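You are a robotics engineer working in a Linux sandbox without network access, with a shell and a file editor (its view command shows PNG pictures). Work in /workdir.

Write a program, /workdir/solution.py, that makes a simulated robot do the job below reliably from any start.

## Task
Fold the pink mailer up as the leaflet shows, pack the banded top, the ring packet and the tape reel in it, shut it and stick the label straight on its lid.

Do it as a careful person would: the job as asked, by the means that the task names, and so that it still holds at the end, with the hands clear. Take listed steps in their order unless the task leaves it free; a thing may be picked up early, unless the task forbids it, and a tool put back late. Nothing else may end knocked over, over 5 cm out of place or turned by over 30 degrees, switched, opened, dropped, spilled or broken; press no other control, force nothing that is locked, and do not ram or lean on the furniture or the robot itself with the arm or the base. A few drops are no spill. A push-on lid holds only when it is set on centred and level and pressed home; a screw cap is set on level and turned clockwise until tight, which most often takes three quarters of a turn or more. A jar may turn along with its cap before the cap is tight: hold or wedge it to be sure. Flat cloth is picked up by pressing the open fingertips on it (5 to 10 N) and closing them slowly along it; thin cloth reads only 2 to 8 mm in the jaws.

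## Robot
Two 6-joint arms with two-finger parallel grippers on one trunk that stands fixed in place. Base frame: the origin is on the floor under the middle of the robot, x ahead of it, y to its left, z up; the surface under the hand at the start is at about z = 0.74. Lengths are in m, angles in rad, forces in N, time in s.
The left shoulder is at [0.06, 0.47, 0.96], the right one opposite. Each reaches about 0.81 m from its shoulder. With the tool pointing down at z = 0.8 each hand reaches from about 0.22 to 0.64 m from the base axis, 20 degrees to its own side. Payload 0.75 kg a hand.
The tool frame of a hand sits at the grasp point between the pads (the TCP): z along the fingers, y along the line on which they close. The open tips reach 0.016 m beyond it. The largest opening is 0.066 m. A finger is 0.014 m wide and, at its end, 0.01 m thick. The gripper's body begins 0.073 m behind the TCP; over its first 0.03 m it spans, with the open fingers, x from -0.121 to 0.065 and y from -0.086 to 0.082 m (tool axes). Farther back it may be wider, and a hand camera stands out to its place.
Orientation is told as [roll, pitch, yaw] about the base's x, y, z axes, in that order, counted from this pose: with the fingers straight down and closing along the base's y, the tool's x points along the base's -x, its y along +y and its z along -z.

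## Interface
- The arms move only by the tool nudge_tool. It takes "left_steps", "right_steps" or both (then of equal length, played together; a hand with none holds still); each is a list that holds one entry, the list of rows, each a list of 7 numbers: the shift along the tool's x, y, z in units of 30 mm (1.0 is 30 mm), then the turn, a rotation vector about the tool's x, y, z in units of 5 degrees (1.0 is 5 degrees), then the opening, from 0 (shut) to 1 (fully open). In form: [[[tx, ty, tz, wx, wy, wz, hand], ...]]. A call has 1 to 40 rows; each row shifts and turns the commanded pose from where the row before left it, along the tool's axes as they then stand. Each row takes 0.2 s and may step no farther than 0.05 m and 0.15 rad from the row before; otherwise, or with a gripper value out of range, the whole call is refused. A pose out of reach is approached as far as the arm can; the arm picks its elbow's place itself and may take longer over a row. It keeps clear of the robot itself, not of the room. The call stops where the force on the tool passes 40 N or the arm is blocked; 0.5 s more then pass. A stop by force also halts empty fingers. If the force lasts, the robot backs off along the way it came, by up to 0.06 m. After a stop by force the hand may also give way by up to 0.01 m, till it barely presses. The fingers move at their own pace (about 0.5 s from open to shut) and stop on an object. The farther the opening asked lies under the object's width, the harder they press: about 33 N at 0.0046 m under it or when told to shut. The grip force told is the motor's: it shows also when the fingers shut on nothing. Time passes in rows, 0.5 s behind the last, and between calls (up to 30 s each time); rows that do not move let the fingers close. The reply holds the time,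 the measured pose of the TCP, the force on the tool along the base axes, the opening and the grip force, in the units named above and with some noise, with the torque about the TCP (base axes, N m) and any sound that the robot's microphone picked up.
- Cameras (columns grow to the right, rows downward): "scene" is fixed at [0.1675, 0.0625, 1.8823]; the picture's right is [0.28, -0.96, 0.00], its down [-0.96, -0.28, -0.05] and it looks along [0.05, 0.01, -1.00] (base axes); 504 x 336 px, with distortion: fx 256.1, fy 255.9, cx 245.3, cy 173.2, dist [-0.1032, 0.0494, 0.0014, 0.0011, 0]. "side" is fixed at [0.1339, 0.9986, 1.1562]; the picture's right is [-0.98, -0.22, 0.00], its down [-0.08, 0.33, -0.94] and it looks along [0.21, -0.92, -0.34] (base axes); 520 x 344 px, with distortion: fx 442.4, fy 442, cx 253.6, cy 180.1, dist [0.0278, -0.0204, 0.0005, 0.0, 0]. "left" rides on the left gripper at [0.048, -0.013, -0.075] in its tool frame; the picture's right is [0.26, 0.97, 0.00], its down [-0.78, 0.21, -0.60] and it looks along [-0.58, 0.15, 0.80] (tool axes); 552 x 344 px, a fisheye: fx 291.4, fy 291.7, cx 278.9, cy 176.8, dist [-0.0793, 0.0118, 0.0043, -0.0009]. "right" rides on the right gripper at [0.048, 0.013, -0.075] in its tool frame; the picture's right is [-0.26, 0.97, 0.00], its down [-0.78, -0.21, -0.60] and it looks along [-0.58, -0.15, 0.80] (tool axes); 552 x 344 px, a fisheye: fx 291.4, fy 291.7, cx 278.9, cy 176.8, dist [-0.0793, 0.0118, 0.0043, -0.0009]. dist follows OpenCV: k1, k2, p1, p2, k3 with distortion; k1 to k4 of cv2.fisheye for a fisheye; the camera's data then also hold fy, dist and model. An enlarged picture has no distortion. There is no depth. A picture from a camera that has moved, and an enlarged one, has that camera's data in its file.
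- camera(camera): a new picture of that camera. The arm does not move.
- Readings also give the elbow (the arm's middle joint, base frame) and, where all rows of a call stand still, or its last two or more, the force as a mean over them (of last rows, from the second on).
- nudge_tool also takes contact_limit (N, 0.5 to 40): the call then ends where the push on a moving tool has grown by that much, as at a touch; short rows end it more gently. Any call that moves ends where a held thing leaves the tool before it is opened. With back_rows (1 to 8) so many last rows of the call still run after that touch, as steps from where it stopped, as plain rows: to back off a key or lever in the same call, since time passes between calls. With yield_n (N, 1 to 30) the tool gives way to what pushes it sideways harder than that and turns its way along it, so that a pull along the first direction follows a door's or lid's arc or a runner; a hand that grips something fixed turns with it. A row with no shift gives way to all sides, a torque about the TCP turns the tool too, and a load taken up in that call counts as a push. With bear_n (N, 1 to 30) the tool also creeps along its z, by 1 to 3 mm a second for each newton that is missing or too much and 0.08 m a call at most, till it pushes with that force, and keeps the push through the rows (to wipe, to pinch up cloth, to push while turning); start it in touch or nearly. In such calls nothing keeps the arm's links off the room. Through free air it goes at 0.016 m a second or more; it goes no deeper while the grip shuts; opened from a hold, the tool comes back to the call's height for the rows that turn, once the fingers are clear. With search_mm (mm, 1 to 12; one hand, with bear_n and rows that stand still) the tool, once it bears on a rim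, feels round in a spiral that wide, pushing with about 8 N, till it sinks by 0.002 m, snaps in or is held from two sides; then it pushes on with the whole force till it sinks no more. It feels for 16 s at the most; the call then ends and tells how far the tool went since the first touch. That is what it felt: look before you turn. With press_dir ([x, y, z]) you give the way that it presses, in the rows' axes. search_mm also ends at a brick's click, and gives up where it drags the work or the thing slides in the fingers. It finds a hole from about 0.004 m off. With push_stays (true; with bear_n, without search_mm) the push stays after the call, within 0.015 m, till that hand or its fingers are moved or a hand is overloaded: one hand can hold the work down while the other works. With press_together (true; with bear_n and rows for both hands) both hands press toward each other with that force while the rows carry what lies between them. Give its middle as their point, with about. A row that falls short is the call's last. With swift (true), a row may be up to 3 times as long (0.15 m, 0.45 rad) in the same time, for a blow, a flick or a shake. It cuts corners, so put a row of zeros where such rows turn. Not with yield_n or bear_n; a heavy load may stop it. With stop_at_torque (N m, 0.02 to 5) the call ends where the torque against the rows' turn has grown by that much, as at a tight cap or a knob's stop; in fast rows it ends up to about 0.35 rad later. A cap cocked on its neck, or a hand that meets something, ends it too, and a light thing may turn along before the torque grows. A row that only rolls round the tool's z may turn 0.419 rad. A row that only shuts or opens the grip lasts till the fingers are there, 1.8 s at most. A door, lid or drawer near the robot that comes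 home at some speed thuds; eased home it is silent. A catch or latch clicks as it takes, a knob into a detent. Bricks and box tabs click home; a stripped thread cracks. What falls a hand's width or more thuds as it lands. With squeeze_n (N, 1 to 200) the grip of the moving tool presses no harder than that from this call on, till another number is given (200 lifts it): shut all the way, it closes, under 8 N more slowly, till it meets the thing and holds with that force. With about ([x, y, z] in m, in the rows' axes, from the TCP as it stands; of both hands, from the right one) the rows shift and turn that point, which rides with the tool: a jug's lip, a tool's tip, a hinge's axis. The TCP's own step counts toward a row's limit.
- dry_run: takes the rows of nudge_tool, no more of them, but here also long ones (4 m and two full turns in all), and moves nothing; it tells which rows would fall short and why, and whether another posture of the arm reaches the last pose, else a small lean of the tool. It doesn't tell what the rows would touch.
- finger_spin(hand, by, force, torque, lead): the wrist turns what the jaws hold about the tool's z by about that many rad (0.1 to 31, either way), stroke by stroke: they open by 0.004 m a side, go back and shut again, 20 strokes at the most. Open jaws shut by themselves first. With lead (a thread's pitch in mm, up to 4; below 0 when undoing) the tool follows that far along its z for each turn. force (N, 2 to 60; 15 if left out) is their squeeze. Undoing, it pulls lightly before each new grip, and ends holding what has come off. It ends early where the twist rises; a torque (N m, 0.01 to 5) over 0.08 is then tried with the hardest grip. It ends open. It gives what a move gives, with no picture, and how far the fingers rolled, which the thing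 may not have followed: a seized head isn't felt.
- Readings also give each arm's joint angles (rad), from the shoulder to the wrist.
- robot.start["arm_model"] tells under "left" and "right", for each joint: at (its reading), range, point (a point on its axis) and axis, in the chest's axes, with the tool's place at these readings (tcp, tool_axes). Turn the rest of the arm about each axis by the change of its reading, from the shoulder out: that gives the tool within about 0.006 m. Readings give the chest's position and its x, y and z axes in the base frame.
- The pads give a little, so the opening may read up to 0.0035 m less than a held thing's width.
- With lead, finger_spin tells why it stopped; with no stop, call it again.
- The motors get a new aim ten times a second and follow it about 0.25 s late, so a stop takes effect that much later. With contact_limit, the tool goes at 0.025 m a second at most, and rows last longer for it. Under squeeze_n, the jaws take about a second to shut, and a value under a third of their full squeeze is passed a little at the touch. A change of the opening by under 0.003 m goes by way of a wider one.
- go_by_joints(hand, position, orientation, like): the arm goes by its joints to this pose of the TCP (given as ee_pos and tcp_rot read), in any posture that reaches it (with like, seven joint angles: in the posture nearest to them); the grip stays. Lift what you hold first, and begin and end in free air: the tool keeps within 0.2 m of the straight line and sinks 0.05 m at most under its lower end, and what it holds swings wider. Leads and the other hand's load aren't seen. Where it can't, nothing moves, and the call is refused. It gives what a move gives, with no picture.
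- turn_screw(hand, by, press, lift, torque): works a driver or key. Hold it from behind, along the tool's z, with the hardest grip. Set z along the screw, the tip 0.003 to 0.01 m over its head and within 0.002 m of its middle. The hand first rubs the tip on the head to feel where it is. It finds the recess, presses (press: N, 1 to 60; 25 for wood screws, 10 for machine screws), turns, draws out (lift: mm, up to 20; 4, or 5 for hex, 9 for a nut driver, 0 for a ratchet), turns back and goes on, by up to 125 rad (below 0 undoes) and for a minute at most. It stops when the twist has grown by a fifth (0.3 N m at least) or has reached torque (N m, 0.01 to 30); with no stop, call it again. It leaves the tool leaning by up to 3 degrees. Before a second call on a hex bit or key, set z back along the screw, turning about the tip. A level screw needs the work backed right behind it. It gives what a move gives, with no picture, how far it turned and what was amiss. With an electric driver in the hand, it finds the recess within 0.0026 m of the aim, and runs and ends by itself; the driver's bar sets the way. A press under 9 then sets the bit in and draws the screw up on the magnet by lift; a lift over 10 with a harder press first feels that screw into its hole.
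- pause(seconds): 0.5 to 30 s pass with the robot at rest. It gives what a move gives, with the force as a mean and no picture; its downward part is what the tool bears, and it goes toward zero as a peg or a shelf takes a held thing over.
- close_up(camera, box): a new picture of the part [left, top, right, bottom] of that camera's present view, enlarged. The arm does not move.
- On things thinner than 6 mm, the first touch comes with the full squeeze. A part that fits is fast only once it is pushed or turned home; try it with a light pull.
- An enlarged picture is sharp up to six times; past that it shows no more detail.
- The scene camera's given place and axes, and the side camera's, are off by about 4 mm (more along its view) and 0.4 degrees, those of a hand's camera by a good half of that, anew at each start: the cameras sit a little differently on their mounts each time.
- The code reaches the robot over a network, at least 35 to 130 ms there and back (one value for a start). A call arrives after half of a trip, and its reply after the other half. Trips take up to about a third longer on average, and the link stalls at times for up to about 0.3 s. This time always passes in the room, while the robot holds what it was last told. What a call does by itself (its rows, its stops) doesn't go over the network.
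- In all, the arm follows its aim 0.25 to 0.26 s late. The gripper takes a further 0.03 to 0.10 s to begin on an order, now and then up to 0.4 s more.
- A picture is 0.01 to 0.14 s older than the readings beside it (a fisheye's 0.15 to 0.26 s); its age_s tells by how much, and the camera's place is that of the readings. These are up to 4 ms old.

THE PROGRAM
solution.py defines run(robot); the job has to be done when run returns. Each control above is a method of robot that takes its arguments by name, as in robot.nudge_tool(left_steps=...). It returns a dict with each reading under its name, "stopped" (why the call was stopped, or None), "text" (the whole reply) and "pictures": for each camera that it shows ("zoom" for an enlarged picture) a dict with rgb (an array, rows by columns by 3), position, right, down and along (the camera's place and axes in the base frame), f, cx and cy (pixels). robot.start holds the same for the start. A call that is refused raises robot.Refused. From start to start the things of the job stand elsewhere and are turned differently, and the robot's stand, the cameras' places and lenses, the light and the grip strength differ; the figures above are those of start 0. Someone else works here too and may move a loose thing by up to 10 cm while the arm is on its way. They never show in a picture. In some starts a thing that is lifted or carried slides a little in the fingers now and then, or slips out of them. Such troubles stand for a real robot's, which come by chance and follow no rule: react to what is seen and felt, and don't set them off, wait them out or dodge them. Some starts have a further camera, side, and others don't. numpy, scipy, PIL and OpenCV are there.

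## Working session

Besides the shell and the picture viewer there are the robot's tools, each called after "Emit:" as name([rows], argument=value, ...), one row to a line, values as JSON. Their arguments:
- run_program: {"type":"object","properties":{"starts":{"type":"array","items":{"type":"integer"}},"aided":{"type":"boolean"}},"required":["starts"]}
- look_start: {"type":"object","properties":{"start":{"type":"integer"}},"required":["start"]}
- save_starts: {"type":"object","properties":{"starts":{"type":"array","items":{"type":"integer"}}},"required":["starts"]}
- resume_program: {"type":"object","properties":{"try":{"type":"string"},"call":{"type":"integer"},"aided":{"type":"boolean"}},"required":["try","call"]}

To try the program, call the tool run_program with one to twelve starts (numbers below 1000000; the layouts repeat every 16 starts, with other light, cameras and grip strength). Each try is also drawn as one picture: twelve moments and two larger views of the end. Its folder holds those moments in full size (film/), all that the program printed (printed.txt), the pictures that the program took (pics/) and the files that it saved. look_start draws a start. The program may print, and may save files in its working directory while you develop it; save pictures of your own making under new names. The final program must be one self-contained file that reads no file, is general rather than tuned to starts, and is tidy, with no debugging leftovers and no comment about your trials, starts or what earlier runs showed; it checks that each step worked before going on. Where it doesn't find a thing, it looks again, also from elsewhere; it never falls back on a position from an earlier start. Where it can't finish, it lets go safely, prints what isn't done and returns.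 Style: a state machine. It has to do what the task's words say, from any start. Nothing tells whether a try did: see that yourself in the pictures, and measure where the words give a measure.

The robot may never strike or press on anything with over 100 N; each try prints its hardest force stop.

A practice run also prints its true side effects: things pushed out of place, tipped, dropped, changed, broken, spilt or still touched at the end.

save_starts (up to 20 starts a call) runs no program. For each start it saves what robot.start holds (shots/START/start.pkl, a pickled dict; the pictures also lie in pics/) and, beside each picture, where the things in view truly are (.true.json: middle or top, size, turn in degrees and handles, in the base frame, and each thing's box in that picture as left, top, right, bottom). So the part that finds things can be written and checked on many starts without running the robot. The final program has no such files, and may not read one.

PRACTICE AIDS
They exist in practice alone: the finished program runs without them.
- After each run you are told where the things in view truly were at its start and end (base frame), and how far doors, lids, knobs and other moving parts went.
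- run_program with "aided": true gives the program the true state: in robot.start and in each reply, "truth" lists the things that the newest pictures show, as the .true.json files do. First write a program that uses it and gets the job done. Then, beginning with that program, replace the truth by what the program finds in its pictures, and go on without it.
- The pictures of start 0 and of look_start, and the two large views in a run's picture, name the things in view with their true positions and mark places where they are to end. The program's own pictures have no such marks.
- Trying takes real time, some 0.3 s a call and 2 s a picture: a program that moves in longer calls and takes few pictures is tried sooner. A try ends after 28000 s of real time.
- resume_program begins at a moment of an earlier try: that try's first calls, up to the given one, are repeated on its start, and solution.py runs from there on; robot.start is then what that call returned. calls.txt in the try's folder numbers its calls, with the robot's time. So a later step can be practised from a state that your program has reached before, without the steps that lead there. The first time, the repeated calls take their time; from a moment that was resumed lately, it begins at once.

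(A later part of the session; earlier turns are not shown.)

```bash
cd /workdir; ls; wc -l src/*.py dev.py; cat src/a_base.py
```

```text
__pycache__
an1.py
an2.py
an3.py
an4.py
an5.py
an6.py
an7.py
an8.py
an9.py
cal.pkl
clear.py
dev.py
ex1.py
fk.py
kin.py
kq.py
lab0.py
lay.py
lk.py
mont.py
old090
opt.py
pics
pr.sh
r.py
rect0.py
rehearse.py
runs
s_ears.py
sh.py
shots
solution.py
src
stages.py
start0
t1.py
t10.py
t11.py
t12.py
t13.py
t14.py
t2.py
t3.py
t4.py
t5.py
t6.py
t7.py
t8.py
t9.py
tab.py
v
vis.py
   478 src/a_base.py
   157 src/a_goods.py
   332 src/b_move.py
   710 src/c_work.py
   256 src/d_job.py
   120 dev.py
  2053 total
"""Fold a roll-end mailer, pack three goods in it, shut it and label it."""
import re
from collections import Counter
from contextlib import suppress

import cv2
import numpy as np
from scipy.ndimage import map_coordinates
from scipy.optimize import least_squares
from scipy.spatial.transform import Rotation

MM = 0.001
TABLE = 0.74
HANDS = ("left", "right")
SIGN = {"left": -1, "right": 1}
EX, EY, EZ = np.eye(3)
DOWN = np.diag([-1.0, 1.0, -1.0])


class Trouble(Exception):
    """A step that could not be done."""


class Refusal(Trouble):
    """A call that the robot refused."""


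def require(condition, complaint):
    if not condition:
        raise Trouble(complaint)


def other(hand):
    return "left" if hand == "right" else "right"


def vec(*x):
    return np.array(x, float)


def unit(v):
    v = np.asarray(v, float)
    return v / (np.linalg.norm(v, axis=-1, keepdims=True) + 1e-12)


def turn(v):
    return Rotation.from_rotvec(v).as_matrix()


def turn_of(R):
    return Rotation.from_matrix(R).as_rotvec()


def rot_y(a):
    c, s = np.cos(a), np.sin(a)
    return np.array([[c, 0, s], [0, 1, 0], [-s, 0, c]])


def rot_z(a):
    c, s = np.cos(a), np.sin(a)
    return np.array([[c, -s, 0], [s, c, 0], [0, 0, 1]])


def wrap(a, period=2 * np.pi):
    return (a + period / 2) % period - period / 2


def ramp(x, zero, one):
    return np.clip((x - zero) / (one - zero), 0, 1)


def corners(low, high, z):
    return np.array([(x, y, z) for x in (low[0], high[0]) for y in (low[1], high[1])], float)


def cuboid(low, high):
    return np.r_[corners(low, high, low[2]), corners(low, high, high[2])]


def sind(a):
    return np.sin(np.radians(a))


def cosd(a):
    return np.cos(np.radians(a))


# ---------------------------------------------------------------- arms

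class Arm:
    """Kinematics of one arm, with its joints' offsets, sag and friction. Poses are those of the fingertips."""

    UPPER = vec(0.05955, 0, 0.3)
    FOREARM, TO_TCP, TO_TIP = 0.3, 0.1997, 0.2157
    LOW = vec(-3.05, -1.81, 0.04, -3.05, -1.83, -3.05)
    HIGH = vec(3.05, 1.22, 3.10, 3.05, 2.19, 3.05)
    STIFFNESS = vec(80, 265, 340, 30, 90, 30)
    PLAY = vec(2.5, 0, 0, 3, 3.5, 3.3) * 1e-3
    # The gripper's rail, camera and bracket, then its fingers and the wrist, as boxes in the tool's axes (mm).
    PARTS = np.array([((-30, -86, -117), (30, 86, -89)), ((35, -30, -115), (66, 30, -88)),
                      ((-121, -25, -160), (-35, 25, -113)), ((-20, -55, -90), (20, 55, -10)),
                      ((-45, -45, -260), (45, 45, -113))])

    def __init__(self, hand, start):
        self.hand, self.side = hand, SIGN[hand]
        self.shoulder = np.array(start["chest position"]) + vec(0.06, -0.47 * self.side, 0)
        self.mirror = vec(self.side, 1, 1, self.side, 1, self.side)
        self.offset = np.zeros(6)
        self.mount = np.zeros(6)
        self.lag = np.array([[0, 3.7, 3.3, 12, 7, 0], [0, 0.7, -0.2, 12, 7, 0]]) * 1e-3
        self.lag_samples = np.ones((2, 6))
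        self.bias = np.zeros(6)
        self.lean = np.zeros(6)
        self.travel = np.zeros(6)
        self.force = np.zeros(3)
        self.grip = 1.0
        self.read(start)
        self.aim = self.q.copy()
        self.command = self.q.copy()

    def read(self, reply):
        self.reading = np.delete(reply[self.hand + "_joint angles"], 2)
        self.width = reply[self.hand + "_width"]
        self.load = np.array(reply[self.hand + "_force"])

    @property
    def q(self):
        return self.reading + self.offset

    def chain(self, q, length=TO_TIP):
        q = q * self.mirror
        R0 = rot_z(q[0])
        R1 = R0 @ rot_y(q[1])
        elbow = self.shoulder + R1 @ self.UPPER
        R2 = R1 @ rot_y(q[2])
        wrist = elbow + R2[:, 2] * self.FOREARM
        R3 = R2 @ rot_z(q[3])
        R = R3 @ rot_y(q[4]) @ rot_z(q[5])
        points = np.array([self.shoulder, self.shoulder, elbow, wrist, wrist, wrist])
        axes = np.array([EZ, R0[:, 1], R0[:, 1], R2[:, 2], R3[:, 1], R[:, 2]]) * self.mirror[:, None]
        return wrist + R[:, 2] * length, R, points, axes

    def pose(self, q=None):
        return self.chain(self.q if q is None else q)[:2]

    def solve(self, p, R, near):
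        """Joint angles for a pose, in the posture nearest to `near`; None if there are none."""
        w = p - R[:, 2] * self.TO_TIP - self.shoulder
        upper, d = np.linalg.norm(self.UPPER), np.linalg.norm(w)
        if not 0.1 < d < upper + self.FOREARM - 1e-4:
            return None
        crook = np.arctan2(self.UPPER[0], self.UPPER[2])
        bend = np.arccos((d * d - upper ** 2 - self.FOREARM ** 2) / (2 * upper * self.FOREARM))
        lift = np.arctan2(self.FOREARM * np.sin(bend), upper + self.FOREARM * np.cos(bend))
        q0, q1, q2 = np.arctan2(w[1], w[0]), np.arctan2(np.hypot(w[0], w[1]), w[2]) - lift - crook, bend + crook
        W = (rot_z(q0) @ rot_y(q1 + q2)).T @ R
        q3, q4, q5 = np.arctan2(W[1, 2], W[0, 2]), np.arccos(np.clip(W[2, 2], -1, 1)), np.arctan2(W[2, 1], -W[2, 0])
        both = [vec(q0, q1, q2, q3, q4, q5) * self.mirror,
                vec(q0, q1, q2, wrap(q3 + np.pi), -q4, wrap(q5 + np.pi)) * self.mirror]
        q = min(both, key=lambda x: np.abs(x - near).sum())
        return q if (q > self.LOW).all() and (q < self.HIGH).all() else None

    def hulls(self):
        """Sets of points, each of which encloses a part of the arm."""
        p, R, joints, _ = self.chain(self.q)
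        thick = cuboid([-0.04] * 3, [0.04] * 3)
        return [p + cuboid(*part) * MM @ R.T for part in self.PARTS] + [np.r_[joints[2] + thick, joints[3] + thick]]

    def weight(self, q):
        """The torques that gravity puts on the joints."""
        p, R, points, axes = self.chain(q)
        masses = ((0.8, (points[1] + points[2]) / 2, 1), (0.7, (points[2] + 2 * points[3]) / 3, 2),
                  (0.3, points[3], 3), (0.9, p - 0.126 * R[:, 2] - 0.01 * R[:, 0], 5))
        torque = np.zeros(6)
        for mass, centre, last in masses:
            torque[:last + 1] += (np.cross(centre - points, -9.81 * mass * EZ) * axes).sum(1)[:last + 1]
        return torque

    def trail(self, q, lean):
        """How far the joints rest from their command, having last moved in the directions `lean`."""
        return self.weight(q) * (self.lag[0] * (1 - lean) + self.lag[1] * (1 + lean)) / 2 - self.PLAY * lean

    def learn(self):
        """Refine the shoulder's and the elbow's friction from a move that has just ended in free air."""
        for j in (1, 2):
            if abs(self.travel[j]) > 0.015:
                k = int(self.travel[j] > 0)
                self.lag_samples[k, j] += 1
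                seen = (self.reading[j] - self.command[j]) / self.weight(self.q)[j]
                self.lag[k, j] += (seen - self.lag[k, j]) / min(self.lag_samples[k, j], 8)

    def halted(self):
        """After a stop the arm is left where it stands, pushing on nothing."""
        self.command, self.aim = self.reading - self.trail(self.q, 0), self.q
        self.force, self.lean, self.bias = np.zeros(3), np.zeros(6), np.zeros(6)

    def row_to(self, q, grip, force):
        """The row that brings the joints to q and pushes with `force`, with sag and friction allowed for."""
        step = q - self.aim
        self.lean = np.clip(self.lean + step / 0.002, -1, 1)
        self.travel = np.where(self.travel * step < 0, 0, self.travel) + step
        p, _, points, axes = self.chain(q)
        push = (np.cross(p - points, force) * axes).sum(1) / self.STIFFNESS
        command = q - self.offset - self.trail(q, self.lean) - self.bias + push
        p0, R0 = self.chain(self.command, self.TO_TCP)[:2]
        p1, R1 = self.chain(command, self.TO_TCP)[:2]
        self.aim, self.command, self.grip, self.force = q, command, grip, force
        return [*(R0.T @ (p1 - p0) / 0.03), *(np.degrees(turn_of(R0.T @ R1)) / 5), float(grip)]


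# ---------------------------------------------------------------- pictures

class View:
    """A picture with the place of its camera."""

    def __init__(self, picture):
        self.data = {k: v for k, v in picture.items() if k != "rgb"}
        self.rgb = picture["rgb"]
        u, _, vt = np.linalg.svd(np.array([picture["right"], picture["down"], picture["along"]]).T)
        self.R, self.t = u @ vt, np.array(picture["position"])
        self.told = self.R, self.t
        smooth = cv2.GaussianBlur(self.rgb.astype(np.float32), (0, 0), 0.7)
        self.light = smooth.mean(2)
        self.pink = (smooth[..., 0] - smooth[..., 1]) / (self.light + 20)
        self.dark = 0.47 * np.percentile(self.light, 88)
        bright = self.light > self.dark
        excess = self.pink - np.percentile(self.pink[self.light > 1.6 * self.dark], 20)
        pink = excess > np.interp(self.light / self.dark, [0.9, 1.2, 1.7], [0.25, 0.16, 0.085])
        self.evidence = np.where(pink, 1.0, -1.0 * bright).astype(np.float32)
        self.blocked = np.zeros_like(self.evidence)

    def project(self, P, R=None, t=None):
        X = (np.asarray(P) - (self.t if t is None else t)) @ (self.R if R is None else R)
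        d, k = self.data, self.data.get("dist")
        if d.get("model") == "fisheye":
            r = np.hypot(X[..., 0], X[..., 1]) + 1e-12
            a = np.minimum(np.arctan2(r, X[..., 2]), 1.4)
            s = a * (1 + k[0] * a ** 2 + k[1] * a ** 4 + k[2] * a ** 6 + k[3] * a ** 8) / r
            x, y = X[..., 0] * s, X[..., 1] * s
        else:
            z = np.maximum(X[..., 2], 1e-3)
            x, y = X[..., 0] / z, X[..., 1] / z
            if d.get("model") == "radial":
                r2 = x * x + y * y
                s = 1 + k[0] * r2 + k[1] * r2 ** 2 + k[4] * r2 ** 3
                x, y = (x * s + 2 * k[2] * x * y + k[3] * (r2 + 2 * x * x),
                        y * s + k[2] * (r2 + 2 * y * y) + 2 * k[3] * x * y)
        return np.stack([d["f"] * x + d["cx"], d.get("fy", d["f"]) * y + d["cy"]], -1)

    def hide(self, hulls):
        """Disregard what is not pink within the outlines of these sets of points."""
        mask = np.zeros(self.light.shape, np.uint8)
        for points in hulls:
            cv2.fillConvexPoly(mask, cv2.convexHull(np.clip(self.project(points), -9000, 9000).astype(np.int32)), 1)
        hidden = (mask > 0) & (self.evidence < 1)
        self.evidence[hidden], self.blocked = 0, hidden.astype(np.float32)

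    def inside(self, q, margin=2):
        h, w = self.light.shape
        return (q[..., 0] > margin) & (q[..., 0] < w - 1 - margin) & (q[..., 1] > margin) & (q[..., 1] < h - 1 - margin)

    @staticmethod
    def sample(image, q):
        return map_coordinates(image, [q[..., 1], q[..., 0]], order=1, mode="nearest")

    def pink_edges(self, q, normal, reach):
        """For each pixel q: how far along its normal the pink ends, and whether it does."""
        s, k = np.arange(-reach - 2.5, reach + 2.51, 0.5), 5
        xy = q[:, None] + normal[:, None] * s[None, :, None]
        pink, light = self.sample(self.pink, xy), self.sample(self.light, xy)
        beyond = (light > 0.9 * self.dark) & (self.sample(self.blocked, xy) < 0.5)
        drop = (pink[:, :-2 * k] - pink[:, 2 * k:]) * beyond[:, 2 * k:] * (light[:, :-2 * k] > 0.75 * self.dark)
        first, rows = np.argmax(drop - 0.0005 * np.abs(s[k:-k]), 1), np.arange(len(q))
        step = (pink * (light + 20))[rows[:, None], first[:, None] + np.arange(2 * k + 1)]
        share = np.clip((step - step[:, -1:]) / (step[:, :1] - step[:, -1:] + 1e-6), 0, 1).sum(1)
        return s[first] + 0.5 * (share - 0.5), self.inside(xy).all(1) & (drop[rows, first] > 0.075)

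    def match_outline(self, P, N, reach):
        """Which points P of a flat outline with normals N show as an edge, with the edge's pixels and normals."""
        q = self.project(P)
        along = self.project(P + np.cross(N, EZ) * MM) - q
        normal = unit(np.stack([along[:, 1], -along[:, 0]], 1))
        normal *= np.sign((normal * (self.project(P + N * MM) - q)).sum(1))[:, None]
        shift, seen = self.pink_edges(q, normal, reach)
        seen &= (P - self.t) @ self.R[:, 2] > 0.03
        return seen, (q + normal * shift[:, None])[seen], normal[seen]


# ---------------------------------------------------------------- the flat blank
# The mailer's frame: u to its right, v to its back, w up, in mm from the middle of the floor's underside.

CARD = 2.7
BLANK_HALF = [
    [(0, -110.6), (5.6, -112.2), (9.5, -115.8), (11, -121.3), (80, -121.3)],
    [(81, -119.4), (99.2, -118.1), (124, -103.8), (124, -55.8), (120, -51.5)],
    [(125, -50.4), (156.3, -50.4)], [(157, -46.3), (232.8, -43), (232.8, -11)],
    [(232.8, 11), (232.8, 43), (157, 46.3)], [(156.3, 50.4), (125, 50.4)],
    [(120, 52), (124, 56.5), (124, 104), (99.4, 118.5), (82, 119.6)],
    [(76, 125), (82, 125.7), (93, 129.3), (103.4, 134.7), (113.8, 142), (125, 152.4), (135.2, 164.2), (135.2, 187),
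     (73, 210)],
    [(67, 219), (67, 262), (65.3, 269.8), (60.5, 277), (53.5, 281.6), (45.5, 283.3), (0, 283.3)]]


def blank_outline(step=4):
    P, N = [], []
    for line in BLANK_HALF:
        for a, b in zip(np.array(line), np.array(line[1:])):
            n, d = max(1, int(np.linalg.norm(b - a) / step)), unit(b - a)
            for t in (np.arange(n) + 0.5) / n:
                u, v = a + (b - a) * t
                P += [(u, v, CARD), (-u, v, CARD)]
                N += [(d[1], -d[0], 0), (-d[1], -d[0], 0)]
    return np.array(P), np.array(N)


class Place:
    """Where the mailer stands: the middle of its floor, and its turn from square to the robot."""

    def __init__(self, x, y, yaw):
        self.x = vec(x, y, yaw)
        self.origin, self.R = vec(x, y, TABLE), rot_z(yaw - np.pi / 2)

    def at(self, P):
        return np.asarray(P, float) * MM @ self.R.T + self.origin

    def local(self, P):
        return (np.asarray(P) - self.origin) @ self.R / MM


# ---------------------------------------------------------------- the mailer as hinged panels

def panel_table():
    """name: (parent, a point of the crease, the way out from it, outline), all as they lie in the flat blank."""
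    def both(half):
        return half + [(-u, v) for u, v in half[::-1] if u]

    ear = [(80, 51.7), (120, 51.7), (124, 56), (124, 104), (99.3, 118.3), (80, 119.6)]
    table = {
        "floor": (None, None, None, both([(83.2, -49), (83.2, 49)])),
        "front": ("floor", (0, -49), (0, -1), both(BLANK_HALF[0] + [(80, -49)])),
        "back": ("floor", (0, 49), (0, 1), both([(80, 49), (80, 122.2)])),
        "lid": ("back", (0, 122.2), (0, 1), both([(72.5, 122.2), (72.5, 217.3)])),
        "tuck": ("lid", (0, 217.3), (0, 1), both([(67, 217.3)] + BLANK_HALF[-1][1:-1]))}
    for side, s in SIGN.items():
        for name, parent, u, outline in (
                ("front ear", "front", 80, [(u, -v) for u, v in ear[::-1]]),
                ("back ear", "back", 80, ear),
                ("wing", "lid", 72.5, [(72.5, 125)] + BLANK_HALF[-2][1:-1] + [(72.5, 210.2)]),
                ("outer", "floor", 83.2, [(83.2, -50.4), (156.2, -50.4), (156.2, 50.4), (83.2, 50.4)]),
                ("top", side + " outer", 156.2, [(156.2, -46.3), (163, -46.3), (163, 46.3), (156.2, 46.3)]),
                ("inner", side + " top", 163, [(163, -46.3), (232.8, -43), (232.8, 43), (163, 46.3)])):
            table[side + " " + name] = (parent, (s * u, 0), (s, 0), [(s * u, v) for u, v in outline[::s]])
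    return table


PANELS = panel_table()


def panel_frames(folds):
    """For each panel, the turn and shift that take it from the flat blank to where these folds (degrees) put it."""
    frames = {"floor": (np.eye(3), np.zeros(3))}
    for name, (parent, crease, out, _) in PANELS.items():
        if parent:
            R0, t0 = frames[parent]
            R, c = turn(vec(out[1], -out[0], 0) * np.radians(folds.get(name, 0))), vec(*crease, CARD / 2)
            frames[name] = R0 @ R, R0 @ (c - R @ c) + t0
    return frames


def panel_rims(step=5):
    """Points round each panel's outline, the directions along it, and the panels they belong to."""
    points, along, owner = [], [], []
    for i, (_, _, _, outline) in enumerate(PANELS.values()):
        corners = np.array(outline, float)
        for a, b in zip(corners, np.roll(corners, -1, 0)):
            n = int(np.ceil(np.linalg.norm(b - a) / step))
            points += [a + (b - a) * t for t in np.arange(n) / n]
            along += [(b - a) / n] * n
            owner += [i] * n
    return np.array(points), np.array(along), np.array(owner)


RIM, RIM_STEP, RIM_OWNER = panel_rims()


def rim_points(place, folds, eye, shift=0.0):
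    """The rims of the faces that the mailer turns toward an eye, in the base frame."""
    frames = panel_frames(folds)
    R, t = (np.array([frames[name][k] for name in PANELS]) for k in (0, 1))
    upper = ((place.local(eye) - t) * R[:, :, 2]).sum(1) > CARD / 2
    flat = np.c_[RIM + shift * RIM_STEP, CARD * upper[RIM_OWNER]]
    return place.at(np.einsum("nij,nj->ni", R[RIM_OWNER], flat) + t[RIM_OWNER])


def silhouette(view, place, folds):
    q = np.round(np.clip(view.project(rim_points(place, folds, view.t)), -2000, 2000) * 16).astype(np.int32)
    mask = np.zeros(view.light.shape, np.uint8)
    for i in range(len(PANELS)):
        cv2.fillPoly(mask, [q[RIM_OWNER == i]], 1, shift=4)
    return mask


def likeness(view, place, folds):
    """How much pink the mailer's silhouette covers, less the bright background that it covers."""
    return float(view.evidence[silhouette(view, place, folds) > 0].sum())


def boundary(view, place, folds):
    """The pixels of the rim points, their outward normals, and which of them lie on the silhouette's edge."""
    mask, P = silhouette(view, place, folds).astype(np.float32), rim_points(place, folds, view.t, 0.5)
    q = view.project(P)
    along = view.project(rim_points(place, folds, view.t, 0.7)) - q
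    normal = unit(np.c_[along[:, 1], -along[:, 0]])
    ahead, behind = (view.sample(mask, q + s * 3 * normal) for s in (1, -1))
    return q, normal * np.sign(behind - ahead)[:, None], (np.abs(behind - ahead) > 0.9) & view.inside(q)


def agreement(view, place, folds):
    """The share of the silhouette's edge, of what is not hidden, that has pink inside it and none outside."""
    q, normal, edge = boundary(view, place, folds)
    step = 5 * MM * view.data["f"] / np.linalg.norm(view.t - place.origin)
    inner, outer = (np.round(view.sample(view.evidence, q[edge] + s * step * normal[edge])) for s in (-1, 1))
    good, bad = (inner > 0) & (outer < 0), (inner < 0) | (outer > 0)
    return good.sum() / (good.sum() + bad.sum() + 5)


def find_mailer(view, place, folds):
    """The place, within 0.15 m and 45 degrees of a given one, where the mailer's silhouette covers the pink best."""
    evidence = cv2.resize(view.evidence, None, fx=0.5, fy=0.5, interpolation=cv2.INTER_AREA)
    middle = place.at((0, 0, 40))
    pixels = (view.project(middle + 0.01 * np.array([EX, EY])) - view.project(middle)) / 0.01 / 2
    reach = int(0.15 * np.linalg.norm(pixels[0]))
    evidence = cv2.copyMakeBorder(evidence, *[reach] * 4, cv2.BORDER_CONSTANT, value=0)
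    best = (-np.inf,)
    for yaw in place.x[2] + np.radians(np.arange(-45, 46, 3)):
        mask = silhouette(view, Place(*place.x[:2], yaw), folds).astype(np.float32)
        score = cv2.matchTemplate(evidence, cv2.resize(mask, None, fx=0.5, fy=0.5, interpolation=cv2.INTER_AREA), cv2.TM_CCORR)
        _, top, _, at = cv2.minMaxLoc(score)
        best = max(best, (top, *(place.x[:2] + np.linalg.solve(pixels.T, vec(*at) - reach)), yaw))
    return Place(*best[1:])


def fit_mailer(view, place, folds, loose, reaches):
    """Fit the place and the folds named in `loose`, each within its span, to the pink edges in a view.
    Gives both, and how uncertain each loose fold is."""
    def model(x):
        return Place(*x[:3]), {**folds, **dict(zip(loose, x[3:]))}

    x = guess = np.r_[place.x, [folds[name] for name in loose]]
    prior = np.r_[0.01, 0.01, 0.08, [20] * len(loose)]
    bounds = np.array([(-np.inf, np.inf)] * 3 + [(low - 1, high + 1) for low, high in loose.values()]).T
    for reach in reaches:
        q, normal, edge = boundary(view, *model(x))
        shift, seen = view.pink_edges(q, normal, reach)
        seen &= edge
        found, normal = (q + normal * shift[:, None])[seen], normal[seen]

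        def misfit(y):
            return np.r_[((view.project(rim_points(*model(y), view.t, 0.5)[seen]) - found) * normal).sum(1),
                         (y - guess) / prior * 0.5]

        fit = least_squares(misfit, x, bounds=bounds, loss="cauchy", f_scale=max(reach / 5, 0.7), x_scale=prior, max_nfev=12)
        x = fit.x
    doubt = np.sqrt(np.diag(np.linalg.inv(fit.jac.T @ fit.jac + np.diag(0.01 / prior ** 2))))
    return *model(x), dict(zip(loose, doubt[3:]))


def measure_mailer(view, place, folds, spans):
    """The mailer's place near a given one, its folds with those in `spans` measured where they show, and how well it fits."""
    fitted = dict(folds)
    trust = 350 * (view.data["f"] * MM / np.linalg.norm(view.t - place.origin)) ** 2
    for reaches in ((20, 10, 5), (6, 4, 3)):
        for name, (low, high) in spans.items():
            believed = np.clip(fitted.get(name, 0), low, high)
            fitted[name] = max([believed, *np.arange(low, high + 1, 3)],
                               key=lambda a: likeness(view, place, {**fitted, name: a}) + trust * (a == believed))
        place, fitted, doubt = fit_mailer(view, place, fitted, spans, reaches)
    return place, {**folds, **{name: fitted[name] for name in spans if doubt[name] < 5}}, agreement(view, place, fitted)
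```

```bash
cd /workdir; cat src/a_goods.py; cat dev.py
```

```text
# ---------------------------------------------------------------- the goods and the label

BOARD = 0.009
GOODS = {"banded top": (115, 50, 17), "ring packet": (58, 42, 16), "tape reel": (50, 50, 16)}


class Plan:
    """A picture laid flat at some height, as lightness, redness and blueness relative to the table's."""

    def __init__(self, view, low, high, z, cell):
        self.xs, self.ys = (np.arange(a, b, cell) for a, b in zip(low, high))
        self.cell = cell / MM
        points = np.stack(np.meshgrid(self.xs, self.ys, [z], indexing="ij"), -1)[:, :, 0]
        q = view.project(points)
        self.seen = view.inside(q) & ((points - view.t) @ view.R[:, 2] > 0.02)
        r, g, b = np.log(cv2.GaussianBlur(view.rgb.astype(np.float32), (0, 0), 0.9) + 4).transpose(2, 0, 1)
        channels = (r + g + b) / 3, r - g, b - g
        table = (view.light > 0.6 * np.percentile(view.light, 90)) & (np.abs(r - g - 0.04) < 0.12)
        self.light, self.red, self.blue = (view.sample(c - np.median(c[table]), q) for c in channels)

    def response(self, evidence, pattern):
        return cv2.filter2D((evidence * self.seen).astype(np.float32), -1, pattern.astype(np.float32),
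                            borderType=cv2.BORDER_CONSTANT)

    def grid(self, reach, yaw=0.0):
        """The cells of a pattern in mm, along and across a direction."""
        steps = np.arange(-int(reach / self.cell), int(reach / self.cell) + 1) * self.cell
        x, y = np.meshgrid(steps, steps, indexing="ij")
        return x * np.cos(yaw) + y * np.sin(yaw), y * np.cos(yaw) - x * np.sin(yaw)

    def peak(self, score):
        i, j = np.unravel_index(score.argmax(), score.shape)
        return float(score[i, j]), self.xs[i], self.ys[j]

    def rectangle(self, evidence, length, width, gap=0):
        """The best (score, x, y, yaw) for a rectangle of evidence with none round it nor in a gap across its middle."""
        def attempt(yaw):
            along, across = np.abs(self.grid(np.hypot(length, width) / 2 + 10, yaw))
            out = np.maximum(along - length / 2, across - width / 2)
            inside = ramp(-np.maximum(out, gap / 2 - along if gap else out), -self.cell / 2, self.cell / 2)
            return *self.peak(self.response(evidence, (inside - (1 - inside) * (out < 8)) / inside.sum())), yaw

        best = max(attempt(yaw) for yaw in np.radians(np.arange(0, 180, 8)))
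        return max(attempt(best[3] + step) for step in np.radians(np.arange(-5, 5.1, 1)))

    def disc(self, evidence, diameter):
        """The best (score, x, y, 0) for a disc of evidence that is lighter than what is round it."""
        x, y = self.grid(diameter / 2 + 6)
        radius = np.hypot(x, y) + 1e-6
        rim, inside = ramp(np.abs(radius - diameter / 2), 2.5, 1), radius < diameter / 2 - 2
        slope = np.gradient(cv2.GaussianBlur(self.light, (0, 0), 1.2 / self.cell), self.cell)
        steep = np.hypot(*slope) + 0.01
        edge = -sum(self.response(s / steep, rim * d / radius / rim.sum()) for s, d in zip(slope, (x, y)))
        return *self.peak(edge * self.response(evidence, inside / inside.sum())), 0.0


def find_good(view, name, low, high, z, cell=0.002):
    """Where one of the goods lies between two corners, and its turn; None if it does not show."""
    plan, (length, width, _) = Plan(view, low, high, z, cell), GOODS[name]
    if name == "banded top":
        gold = ramp(plan.blue, -0.09, -0.16) * ramp(plan.red, 0.24, 0.18) * ramp(plan.red, -0.12, -0.05)
        found = plan.rectangle(gold * ramp(plan.light, -1.2, -0.9), length, width, gap=42)
    elif name == "ring packet":
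        found = plan.rectangle(ramp(plan.blue, 0.01, 0.05) * ramp(plan.red, -0.08, -0.18), length, width)
    else:
        white = ramp(plan.light, -0.4, -0.2) * ramp(np.abs(plan.red), 0.14, 0.09) * ramp(plan.blue, -0.12, -0.07)
        found = plan.disc(white, width)
    return vec(*found[1:]) if found[0] > 0.35 else None


def on_board(view, point):
    """Whether the green board shows at a point."""
    plan = Plan(view, point - 0.008, point + 0.008, TABLE + BOARD, MM)
    return (plan.red[plan.seen] < -0.18).sum() > 0.15 * plan.seen.sum()


def board_edge(plan):
    """The least y at which the green board shows."""
    green = cv2.erode(((plan.red < -0.18) & (plan.blue < 0) & plan.seen).astype(np.uint8), np.ones((3, 3), np.uint8))
    columns = np.flatnonzero(green[plan.xs < 0.5].sum(0) > 2)
    return plan.ys[columns[0] - 1] if len(columns) else np.inf


def table_edge(view):
    """The least x at which the bare table shows."""
    plan = Plan(view, (0.12, -0.5), (0.4, 0.35), TABLE, 0.003)
    bare = (np.abs(plan.red) < 0.1) & (np.abs(plan.blue) < 0.1) & (plan.light > -0.35) & plan.seen
    return plan.xs[np.argmax(bare.mean(1) > 0.08)]


def footprint(name, spot):
    half = vec(*GOODS[name][:2]) * MM / 2
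    return corners(-half, half, 0) @ rot_z(spot[2]).T + vec(*spot[:2], 0)


def free_spot(plan, name, spot, others, least_y):
    """The level, empty place nearest to a thing at which it lies beyond `least_y` and there is room for the fingers."""
    radius = np.hypot(*GOODS[name][:2]) * MM / 2
    disc = np.hypot(*plan.grid(radius / MM + 8)) < radius / MM + 8
    green = plan.response(plan.red < -0.18, disc / disc.sum())
    bare = plan.response((np.abs(plan.red) < 0.1) & (np.abs(plan.blue) < 0.1), disc / disc.sum())
    x, y = np.meshgrid(plan.xs, plan.ys, indexing="ij")
    cost = np.hypot(x - spot[0], y - spot[1]) + 3 * (1 - np.maximum(green, bare))
    for other, at in others.items():
        cost += 5 * np.maximum(0, radius + np.hypot(*GOODS[other][:2]) * MM / 2 + 0.02 - np.hypot(x - at[0], y - at[1]))
    cost[(y < least_y + radius) | (y > 0.58) | (x < 0.28) | (x > 0.5)] = np.inf
    i, j = np.unravel_index(cost.argmin(), cost.shape)
    return vec(x[i, j], y[i, j], TABLE + 0.003 + BOARD * (green[i, j] > 0.1))


FEEDER_TOP = TABLE + 0.075
LABEL_PINCH = (17, -35)
LABEL_DROOP = np.radians(2)


def find_label(view, low, high, cell=0.002, yaws=np.arange(-42, 43, 6)):
    """The place of the label on its dark feeder, with v along it toward its top line; None if it does not show."""
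    plan = Plan(view, low, high, FEEDER_TOP, cell)
    bright = ramp(plan.light, -0.75, -0.3) - 0.5

    def attempt(yaw):
        v, u = plan.grid(125, yaw)
        label = ramp(np.maximum(np.abs(u) - 30, np.abs(v) - 42.5), plan.cell / 2, -plan.cell / 2)
        top = (np.abs(u) < 54) & (v > -12) & (v < 70)
        return *plan.peak(plan.response(bright, top * (2 * label - 1) / top.sum())), yaw

    best = max(attempt(yaw) for yaw in np.radians(yaws))
    best = max(attempt(best[3] + step) for step in np.radians(np.arange(-4, 4.1, 1)))
    return Place(*best[1:]) if best[0] > 0.38 else None


def label_outline():
    t = np.linspace(-0.9, 0.9, 25)
    sides = [(np.c_[30 * s + 0 * t, 42.5 * t], (s, 0)) for s in (1, -1)] + [(np.c_[30 * t, 42.5 * s + 0 * t], (0, s)) for s in (1, -1)]
    return np.concatenate([P for P, _ in sides]), np.concatenate([np.tile([*N, 0], (len(t), 1)) for _, N in sides])


def fit_label(view, place, centre, slope):
    """The label over the pink lid, near `centre` in the mailer's frame and rising by `slope` along u and v.
    Gives how far it is off along u and v (mm) and its turn, or None if it does not show."""
    P, N = label_outline()
    P = np.c_[P / np.sqrt(1 + slope ** 2), P / np.sqrt(1 + slope ** 2) @ slope]

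    def outline(x):
        return place.at(P @ rot_z(x[2]).T + centre + [x[0], x[1], 0])

    x = np.zeros(3)
    for reach in (24, 12, 6, 4):
        seen, edge, normal = view.match_outline(outline(x), -N @ (place.R @ rot_z(x[2])).T, reach)
        if seen.sum() < 30:
            return None
        fit = least_squares(lambda y: np.r_[((view.project(outline(y)[seen]) - edge) * normal).sum(1), y * [0.05, 0.05, 2]],
                            x, loss="cauchy", f_scale=reach / 6, x_scale=[1, 1, 0.02])
        x = fit.x
    return x if (np.abs(fit.fun[:-3]) < 1.5).sum() > 35 else None
# development harness: loads src/*.py into one module and hooks notes, traces, checkpoints and snapshots in from outside
import sys,types,glob,pickle,os,json,traceback,time
def load():
    m=types.ModuleType('job'); sys.modules['job']=m
    for f in sorted(glob.glob('/workdir/src/*.py')): exec(compile(open(f).read(),f,'exec'),m.__dict__)
    return m
J=load(); globals().update({k:v for k,v in J.__dict__.items() if not k.startswith('__') and k!='run'})
np.set_printoptions(precision=3,suppress=True,linewidth=200)
G=types.SimpleNamespace(job=None,sn=0,snaps=(),stop=None,has_side=True,notes=None,side=None)
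def note(*a): print(*a,file=G.notes or sys.stdout)
def short(n): return n.replace('pink mailer ','').replace(' wall top',' top').replace(' wall','').replace('tuck flap','tuck').replace('lid wing','wing')
def abbr(n): return {'lid':'Lid','tuck':'Tk'}.get(n) or ''.join(w[0] for w in n.split()).upper()
def true_folds(T): return {short(n):t['now'] for n,t in T.items() if 'now' in t}
def ints(x): return '('+','.join(str(int(round(v))) for v in x)+')'
def truth_text(job,since=1):
    r=job.body.robot; T=r.truth
    s=' '.join('%s%d'%(abbr(short(n)),round(t['now'])) for n,t in sorted(T.items()) if t['n']>r.n-since and 'now' in t and abs(t['now'])>2.5)
    m=T.get('pink mailer')
    if m and m['n']>r.n-since and job.place is not None: s+=' | box%s y%.1f t%s'%(ints(job.place.local(m['centre'])),m['yaw']+90-np.degrees(job.place.x[2]),m['tilt'])
    return s
def hands_text(job):
    if job.place is None: return ''
    return ' '.join('%s%s e%s F%s w%.0f'%(h[0].upper(),ints(job.place.local(a.pose()[0])),ints(job.body.error(h)@job.place.R/MM),ints(a.load@job.place.R),a.width/MM) for h,a in job.arms.items() if a.pose()[0][2]<1.0)
def caller():
    return '<'.join([f.name for f in traceback.extract_stack() if f.filename.endswith(('c_work.py','d_job.py')) and f.name not in('go','fly','run','enter','<genexpr>','<listcomp>')][::-1][:2])
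class Counted:
    def __init__(s,robot,n=0): s._r=robot; s.n=n; s.start=robot.start; s.Refused=robot.Refused; s.truth={}; s.last=robot.start
    def __getattr__(s,k):
        f=getattr(s._r,k)
        def g(**a):
            s.n+=1
            try: r=f(**a)
            except s.Refused as e: note('  [%d] REFUSED'%s.n,k,str(e)[:150]); raise
            for t in r.get('truth',[]):
                o=s.truth.get(t['name']); s.truth[t['name']]=dict(t,n=s.n)
                if o and 'mailer' not in t['name'] and np.linalg.norm(np.subtract(o['centre'],t['centre']))>0.012 and not G.job.carried and not any(w in caller() for w in('pick','peel','lay_')): note('  [%d] MOVED'%s.n,t['name'],o['centre'],o['n'],t['centre'],t['yaw'],t['tilt'])
            for l in r['text'].split('\n'):
                if 'heard' in l or 'fell short' in l or 'falls short' in l: note('  [%d] %s %s'%(s.n,caller(),l[:160]))
            if r['stopped']: note('  [%d] STOP'%s.n,caller(),r['stopped'][:160])
            if 'left_joint angles' in r: s.last=r
            return r
        return g
def after(cls,name,fn):
    old=getattr(cls,name)
    def new(*a,**k):
        r=old(*a,**k); fn(r,*a,**k); return r
    setattr(cls,name,new)
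def trace(r,body,name,**a):
    job=G.job; n=body.robot.n
    if name in('nudge_tool','go_by_joints','pause'):
        other_things=' '.join('%s%s y%d t%d'%(k.split()[-1],ints(job.place.local(t['centre'])),round(t['yaw']),round(t['tilt'])) for k,t in body.robot.truth.items() if t['n']==n and k in(*GOODS,'label') and job.place is not None and any(w in caller() for w in('pick','lay_','peel','dab','aside')))
        with open('trace.txt','a') as o: o.write('%d t%.0f %s%s: %s | %s %s\n'%(n,r['time_s'],'>'*(name=='go_by_joints'),caller(),hands_text(job),truth_text(job),other_things))
        if name=='nudge_tool' and any(w==caller().split('<')[0] for w in G.snaps): snap(job,caller().split('<')[0])
def snap(job,tag,cams=('side',),centre=(0,20,70),half=150):
    b=job.body; G.sn+=1
    if job.place is None: return
    for c in [c for c in cams if c!='side' or G.has_side] or ['scene']:
        if c=='side':
            if G.side is None: G.side=b.picture('side')
            v=G.side; P=job.place.at(centre); q=v.project(P); h=half*MM*v.data['f']/np.linalg.norm(P-v.t)
            v=b.picture('side',[max(0,q[0]-1.5*h),max(0,q[1]-h),min(519,q[0]+1.5*h),min(343,q[1]+h)])
        elif c=='scene': v=b.from_above(job.place.at(np.array(centre)+np.array([[1,1,0],[-1,1,0],[1,-1,0],[-1,-1,0]])*half*0.8))
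        else: v=b.picture(c)
        cv2.imwrite(f's{b.robot.n:03d}_{tag}_{c}.png',v.rgb[:,:,::-1])
def dump(tag,view,*rest):
    job=G.job; r=job.body.robot
    pickle.dump((dict(view.data,rgb=view.rgb),view.R,view.t,view.camera,[h for hand,a in job.arms.items() if hand!=view.camera for h in a.hulls()],{k:t for k,t in r.truth.items()},r.n,*rest),open(f'v{r.n:03d}_{tag}.pkl','wb'))
def undump(f):
    d,R,t,cam,hulls,T,n,*rest=pickle.load(open(f,'rb')); v=View(d); v.R,v.t,v.camera=R,t,cam; v.hide(hulls); return (v,T,n,*rest)
def measured(r,view,place,folds,spans):
    job=G.job; tf=true_folds(job.body.robot.truth); dump('look' if view.camera=='scene' else 'aside',view,place.x,folds,spans)
    note('  [%d] %s'%(job.body.robot.n,'look' if view.camera=='scene' else 'ASIDE'),ints((r[0].x-place.x)*[1000,1000,57.3]),'%.2f'%r[2],' '.join('%s%d'%(abbr(k),round(r[1].get(k,-99))) for k in spans),'||',truth_text(types.SimpleNamespace(body=job.body,place=r[0])))
def hook():
    after(Body,'call',trace); after(J,'measure_mailer',measured)
    after(J,'fit_label',lambda r,view,place,centre,slope:(dump('label',view,place.x,centre,slope),note('  label fit',None if r is None else r*[1,1,57.3])))
    after(J,'find_good',lambda r,view,name,*a,**k:note('  find',name,view.camera,r,G.job.body.robot.truth.get(name,{}).get('centre')) if r is None or view.camera!='scene' else None)
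    after(J,'calibrate_arms',lambda r,body,place,views:note('  calibrated',len(views),r.x))
    after(Work,'lift_edge',lambda r,s,hand,far:note('  edge',hand,far,r) if not r else None)
    after(Job,'make_room',lambda r,s:note('  edge %.3f feeder %.3f line %.3f'%(s.edge,s.feeder,s.line)))
    after(Body,'picture',lambda r,b,cam,box=None:dump('in',r,G.job.place.x,G.job.folds) if caller().startswith('lay_in') else None)
    enter=Job.enter
    def entered(job,*state):
        r=job.body.robot; job.body.robot=None
        pickle.dump((r.n,r.last['time_s'],r.last['left_joint angles']+r.last['right_joint angles'],state,job),open('ck%03d_%s.pkl'%(r.n,state[0]),'wb')); job.body.robot=r
        note('== [%d] t%.0f'%(r.n,r.last['time_s']),*[s for s in state if not isinstance(s,tuple)])
        if G.stop and G.stop(state): return None
        try: return enter(job,*state)
        except Exception as e:
            note('  [%d] TROUBLE'%r.n,repr(e)[:200],caller_of(e)); note('     ',hands_text(job),'|',truth_text(job,3)); snap(job,'trouble',('scene','side'),half=230)
            if not isinstance(e,Trouble): note(traceback.format_exc()[-600:])
            raise
    Job.enter=entered
def caller_of(e): return '<'.join(['%s:%d'%(f.name,f.lineno) for f in traceback.extract_tb(e.__traceback__) if f.filename.endswith(('c_work.py','d_job.py')) and f.name not in('go','fly','enter')][::-1][:3])
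def restore(robot):
    for f in sorted(glob.glob('/workdir/runs/*/ck[0-9]*.pkl'),key=os.path.getmtime,reverse=True)[:3000]:
        if os.path.dirname(f)==os.getcwd(): continue
        try: n,t,q,state,job=pickle.load(open(f,'rb'))
        except Exception: continue
        if abs(t-robot.start['time_s'])<5 and np.abs(np.array(q)-(robot.start['left_joint angles']+robot.start['right_joint angles'])).max()<0.03 and (G.match is None or G.match in f):
            job.body.robot=Counted(robot,n); note('restored',f); return job,state
    raise Exception('no checkpoint at %s'%robot.start['time_s'])
def begin(robot,snaps=(),stop=None,match=None):
    G.notes=open('notes.txt','w',buffering=1); G.snaps,G.stop,G.match=snaps,stop,match; hook()
    if robot.start['time_s']>1:
        job,state=restore(robot); G.has_side=getattr(job,'has_side',True)
    else:
        job,state=Job(Counted(robot)),None; job.has_side=G.has_side='side' in robot.start['pictures']
    G.job=job; return job,state
def whole(robot,first=None,**k):
    job,state=begin(robot,**k)
    if first or state: Job.survey=lambda self:first or state
    job.run(); snap(job,'end',('scene','side'),centre=(0,0,70),half=110); note('END undone:',job.undone,'t%.0f'%job.body.robot.last['time_s'],truth_text(job,2))
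    T=job.body.robot.truth
    if 'label' in T and 'pink mailer lid' in T:
        a=np.radians(T['pink mailer']['yaw']); note('    label-lid',ints(rot_z(a).T@(np.array(T['label']['centre'])-T['pink mailer lid']['centre'])*1000),'yaw %.1f'%(T['label']['yaw']-np.degrees(a)),'tilt',T['label']['tilt'],T['label'].get('foot_top_z'))
def overlay(v,place,folds,scale=1):
    im=cv2.resize(v.rgb[:,:,::-1].copy(),None,fx=scale,fy=scale,interpolation=cv2.INTER_CUBIC)
    for q in v.project(rim_points(place,folds,v.t)):
        if abs(q).max()<3000: cv2.circle(im,tuple(np.round((q+0.5)*scale-0.5).astype(int).tolist()),1 if scale>1 else 0,(0,255,0),-1)
    return im
```

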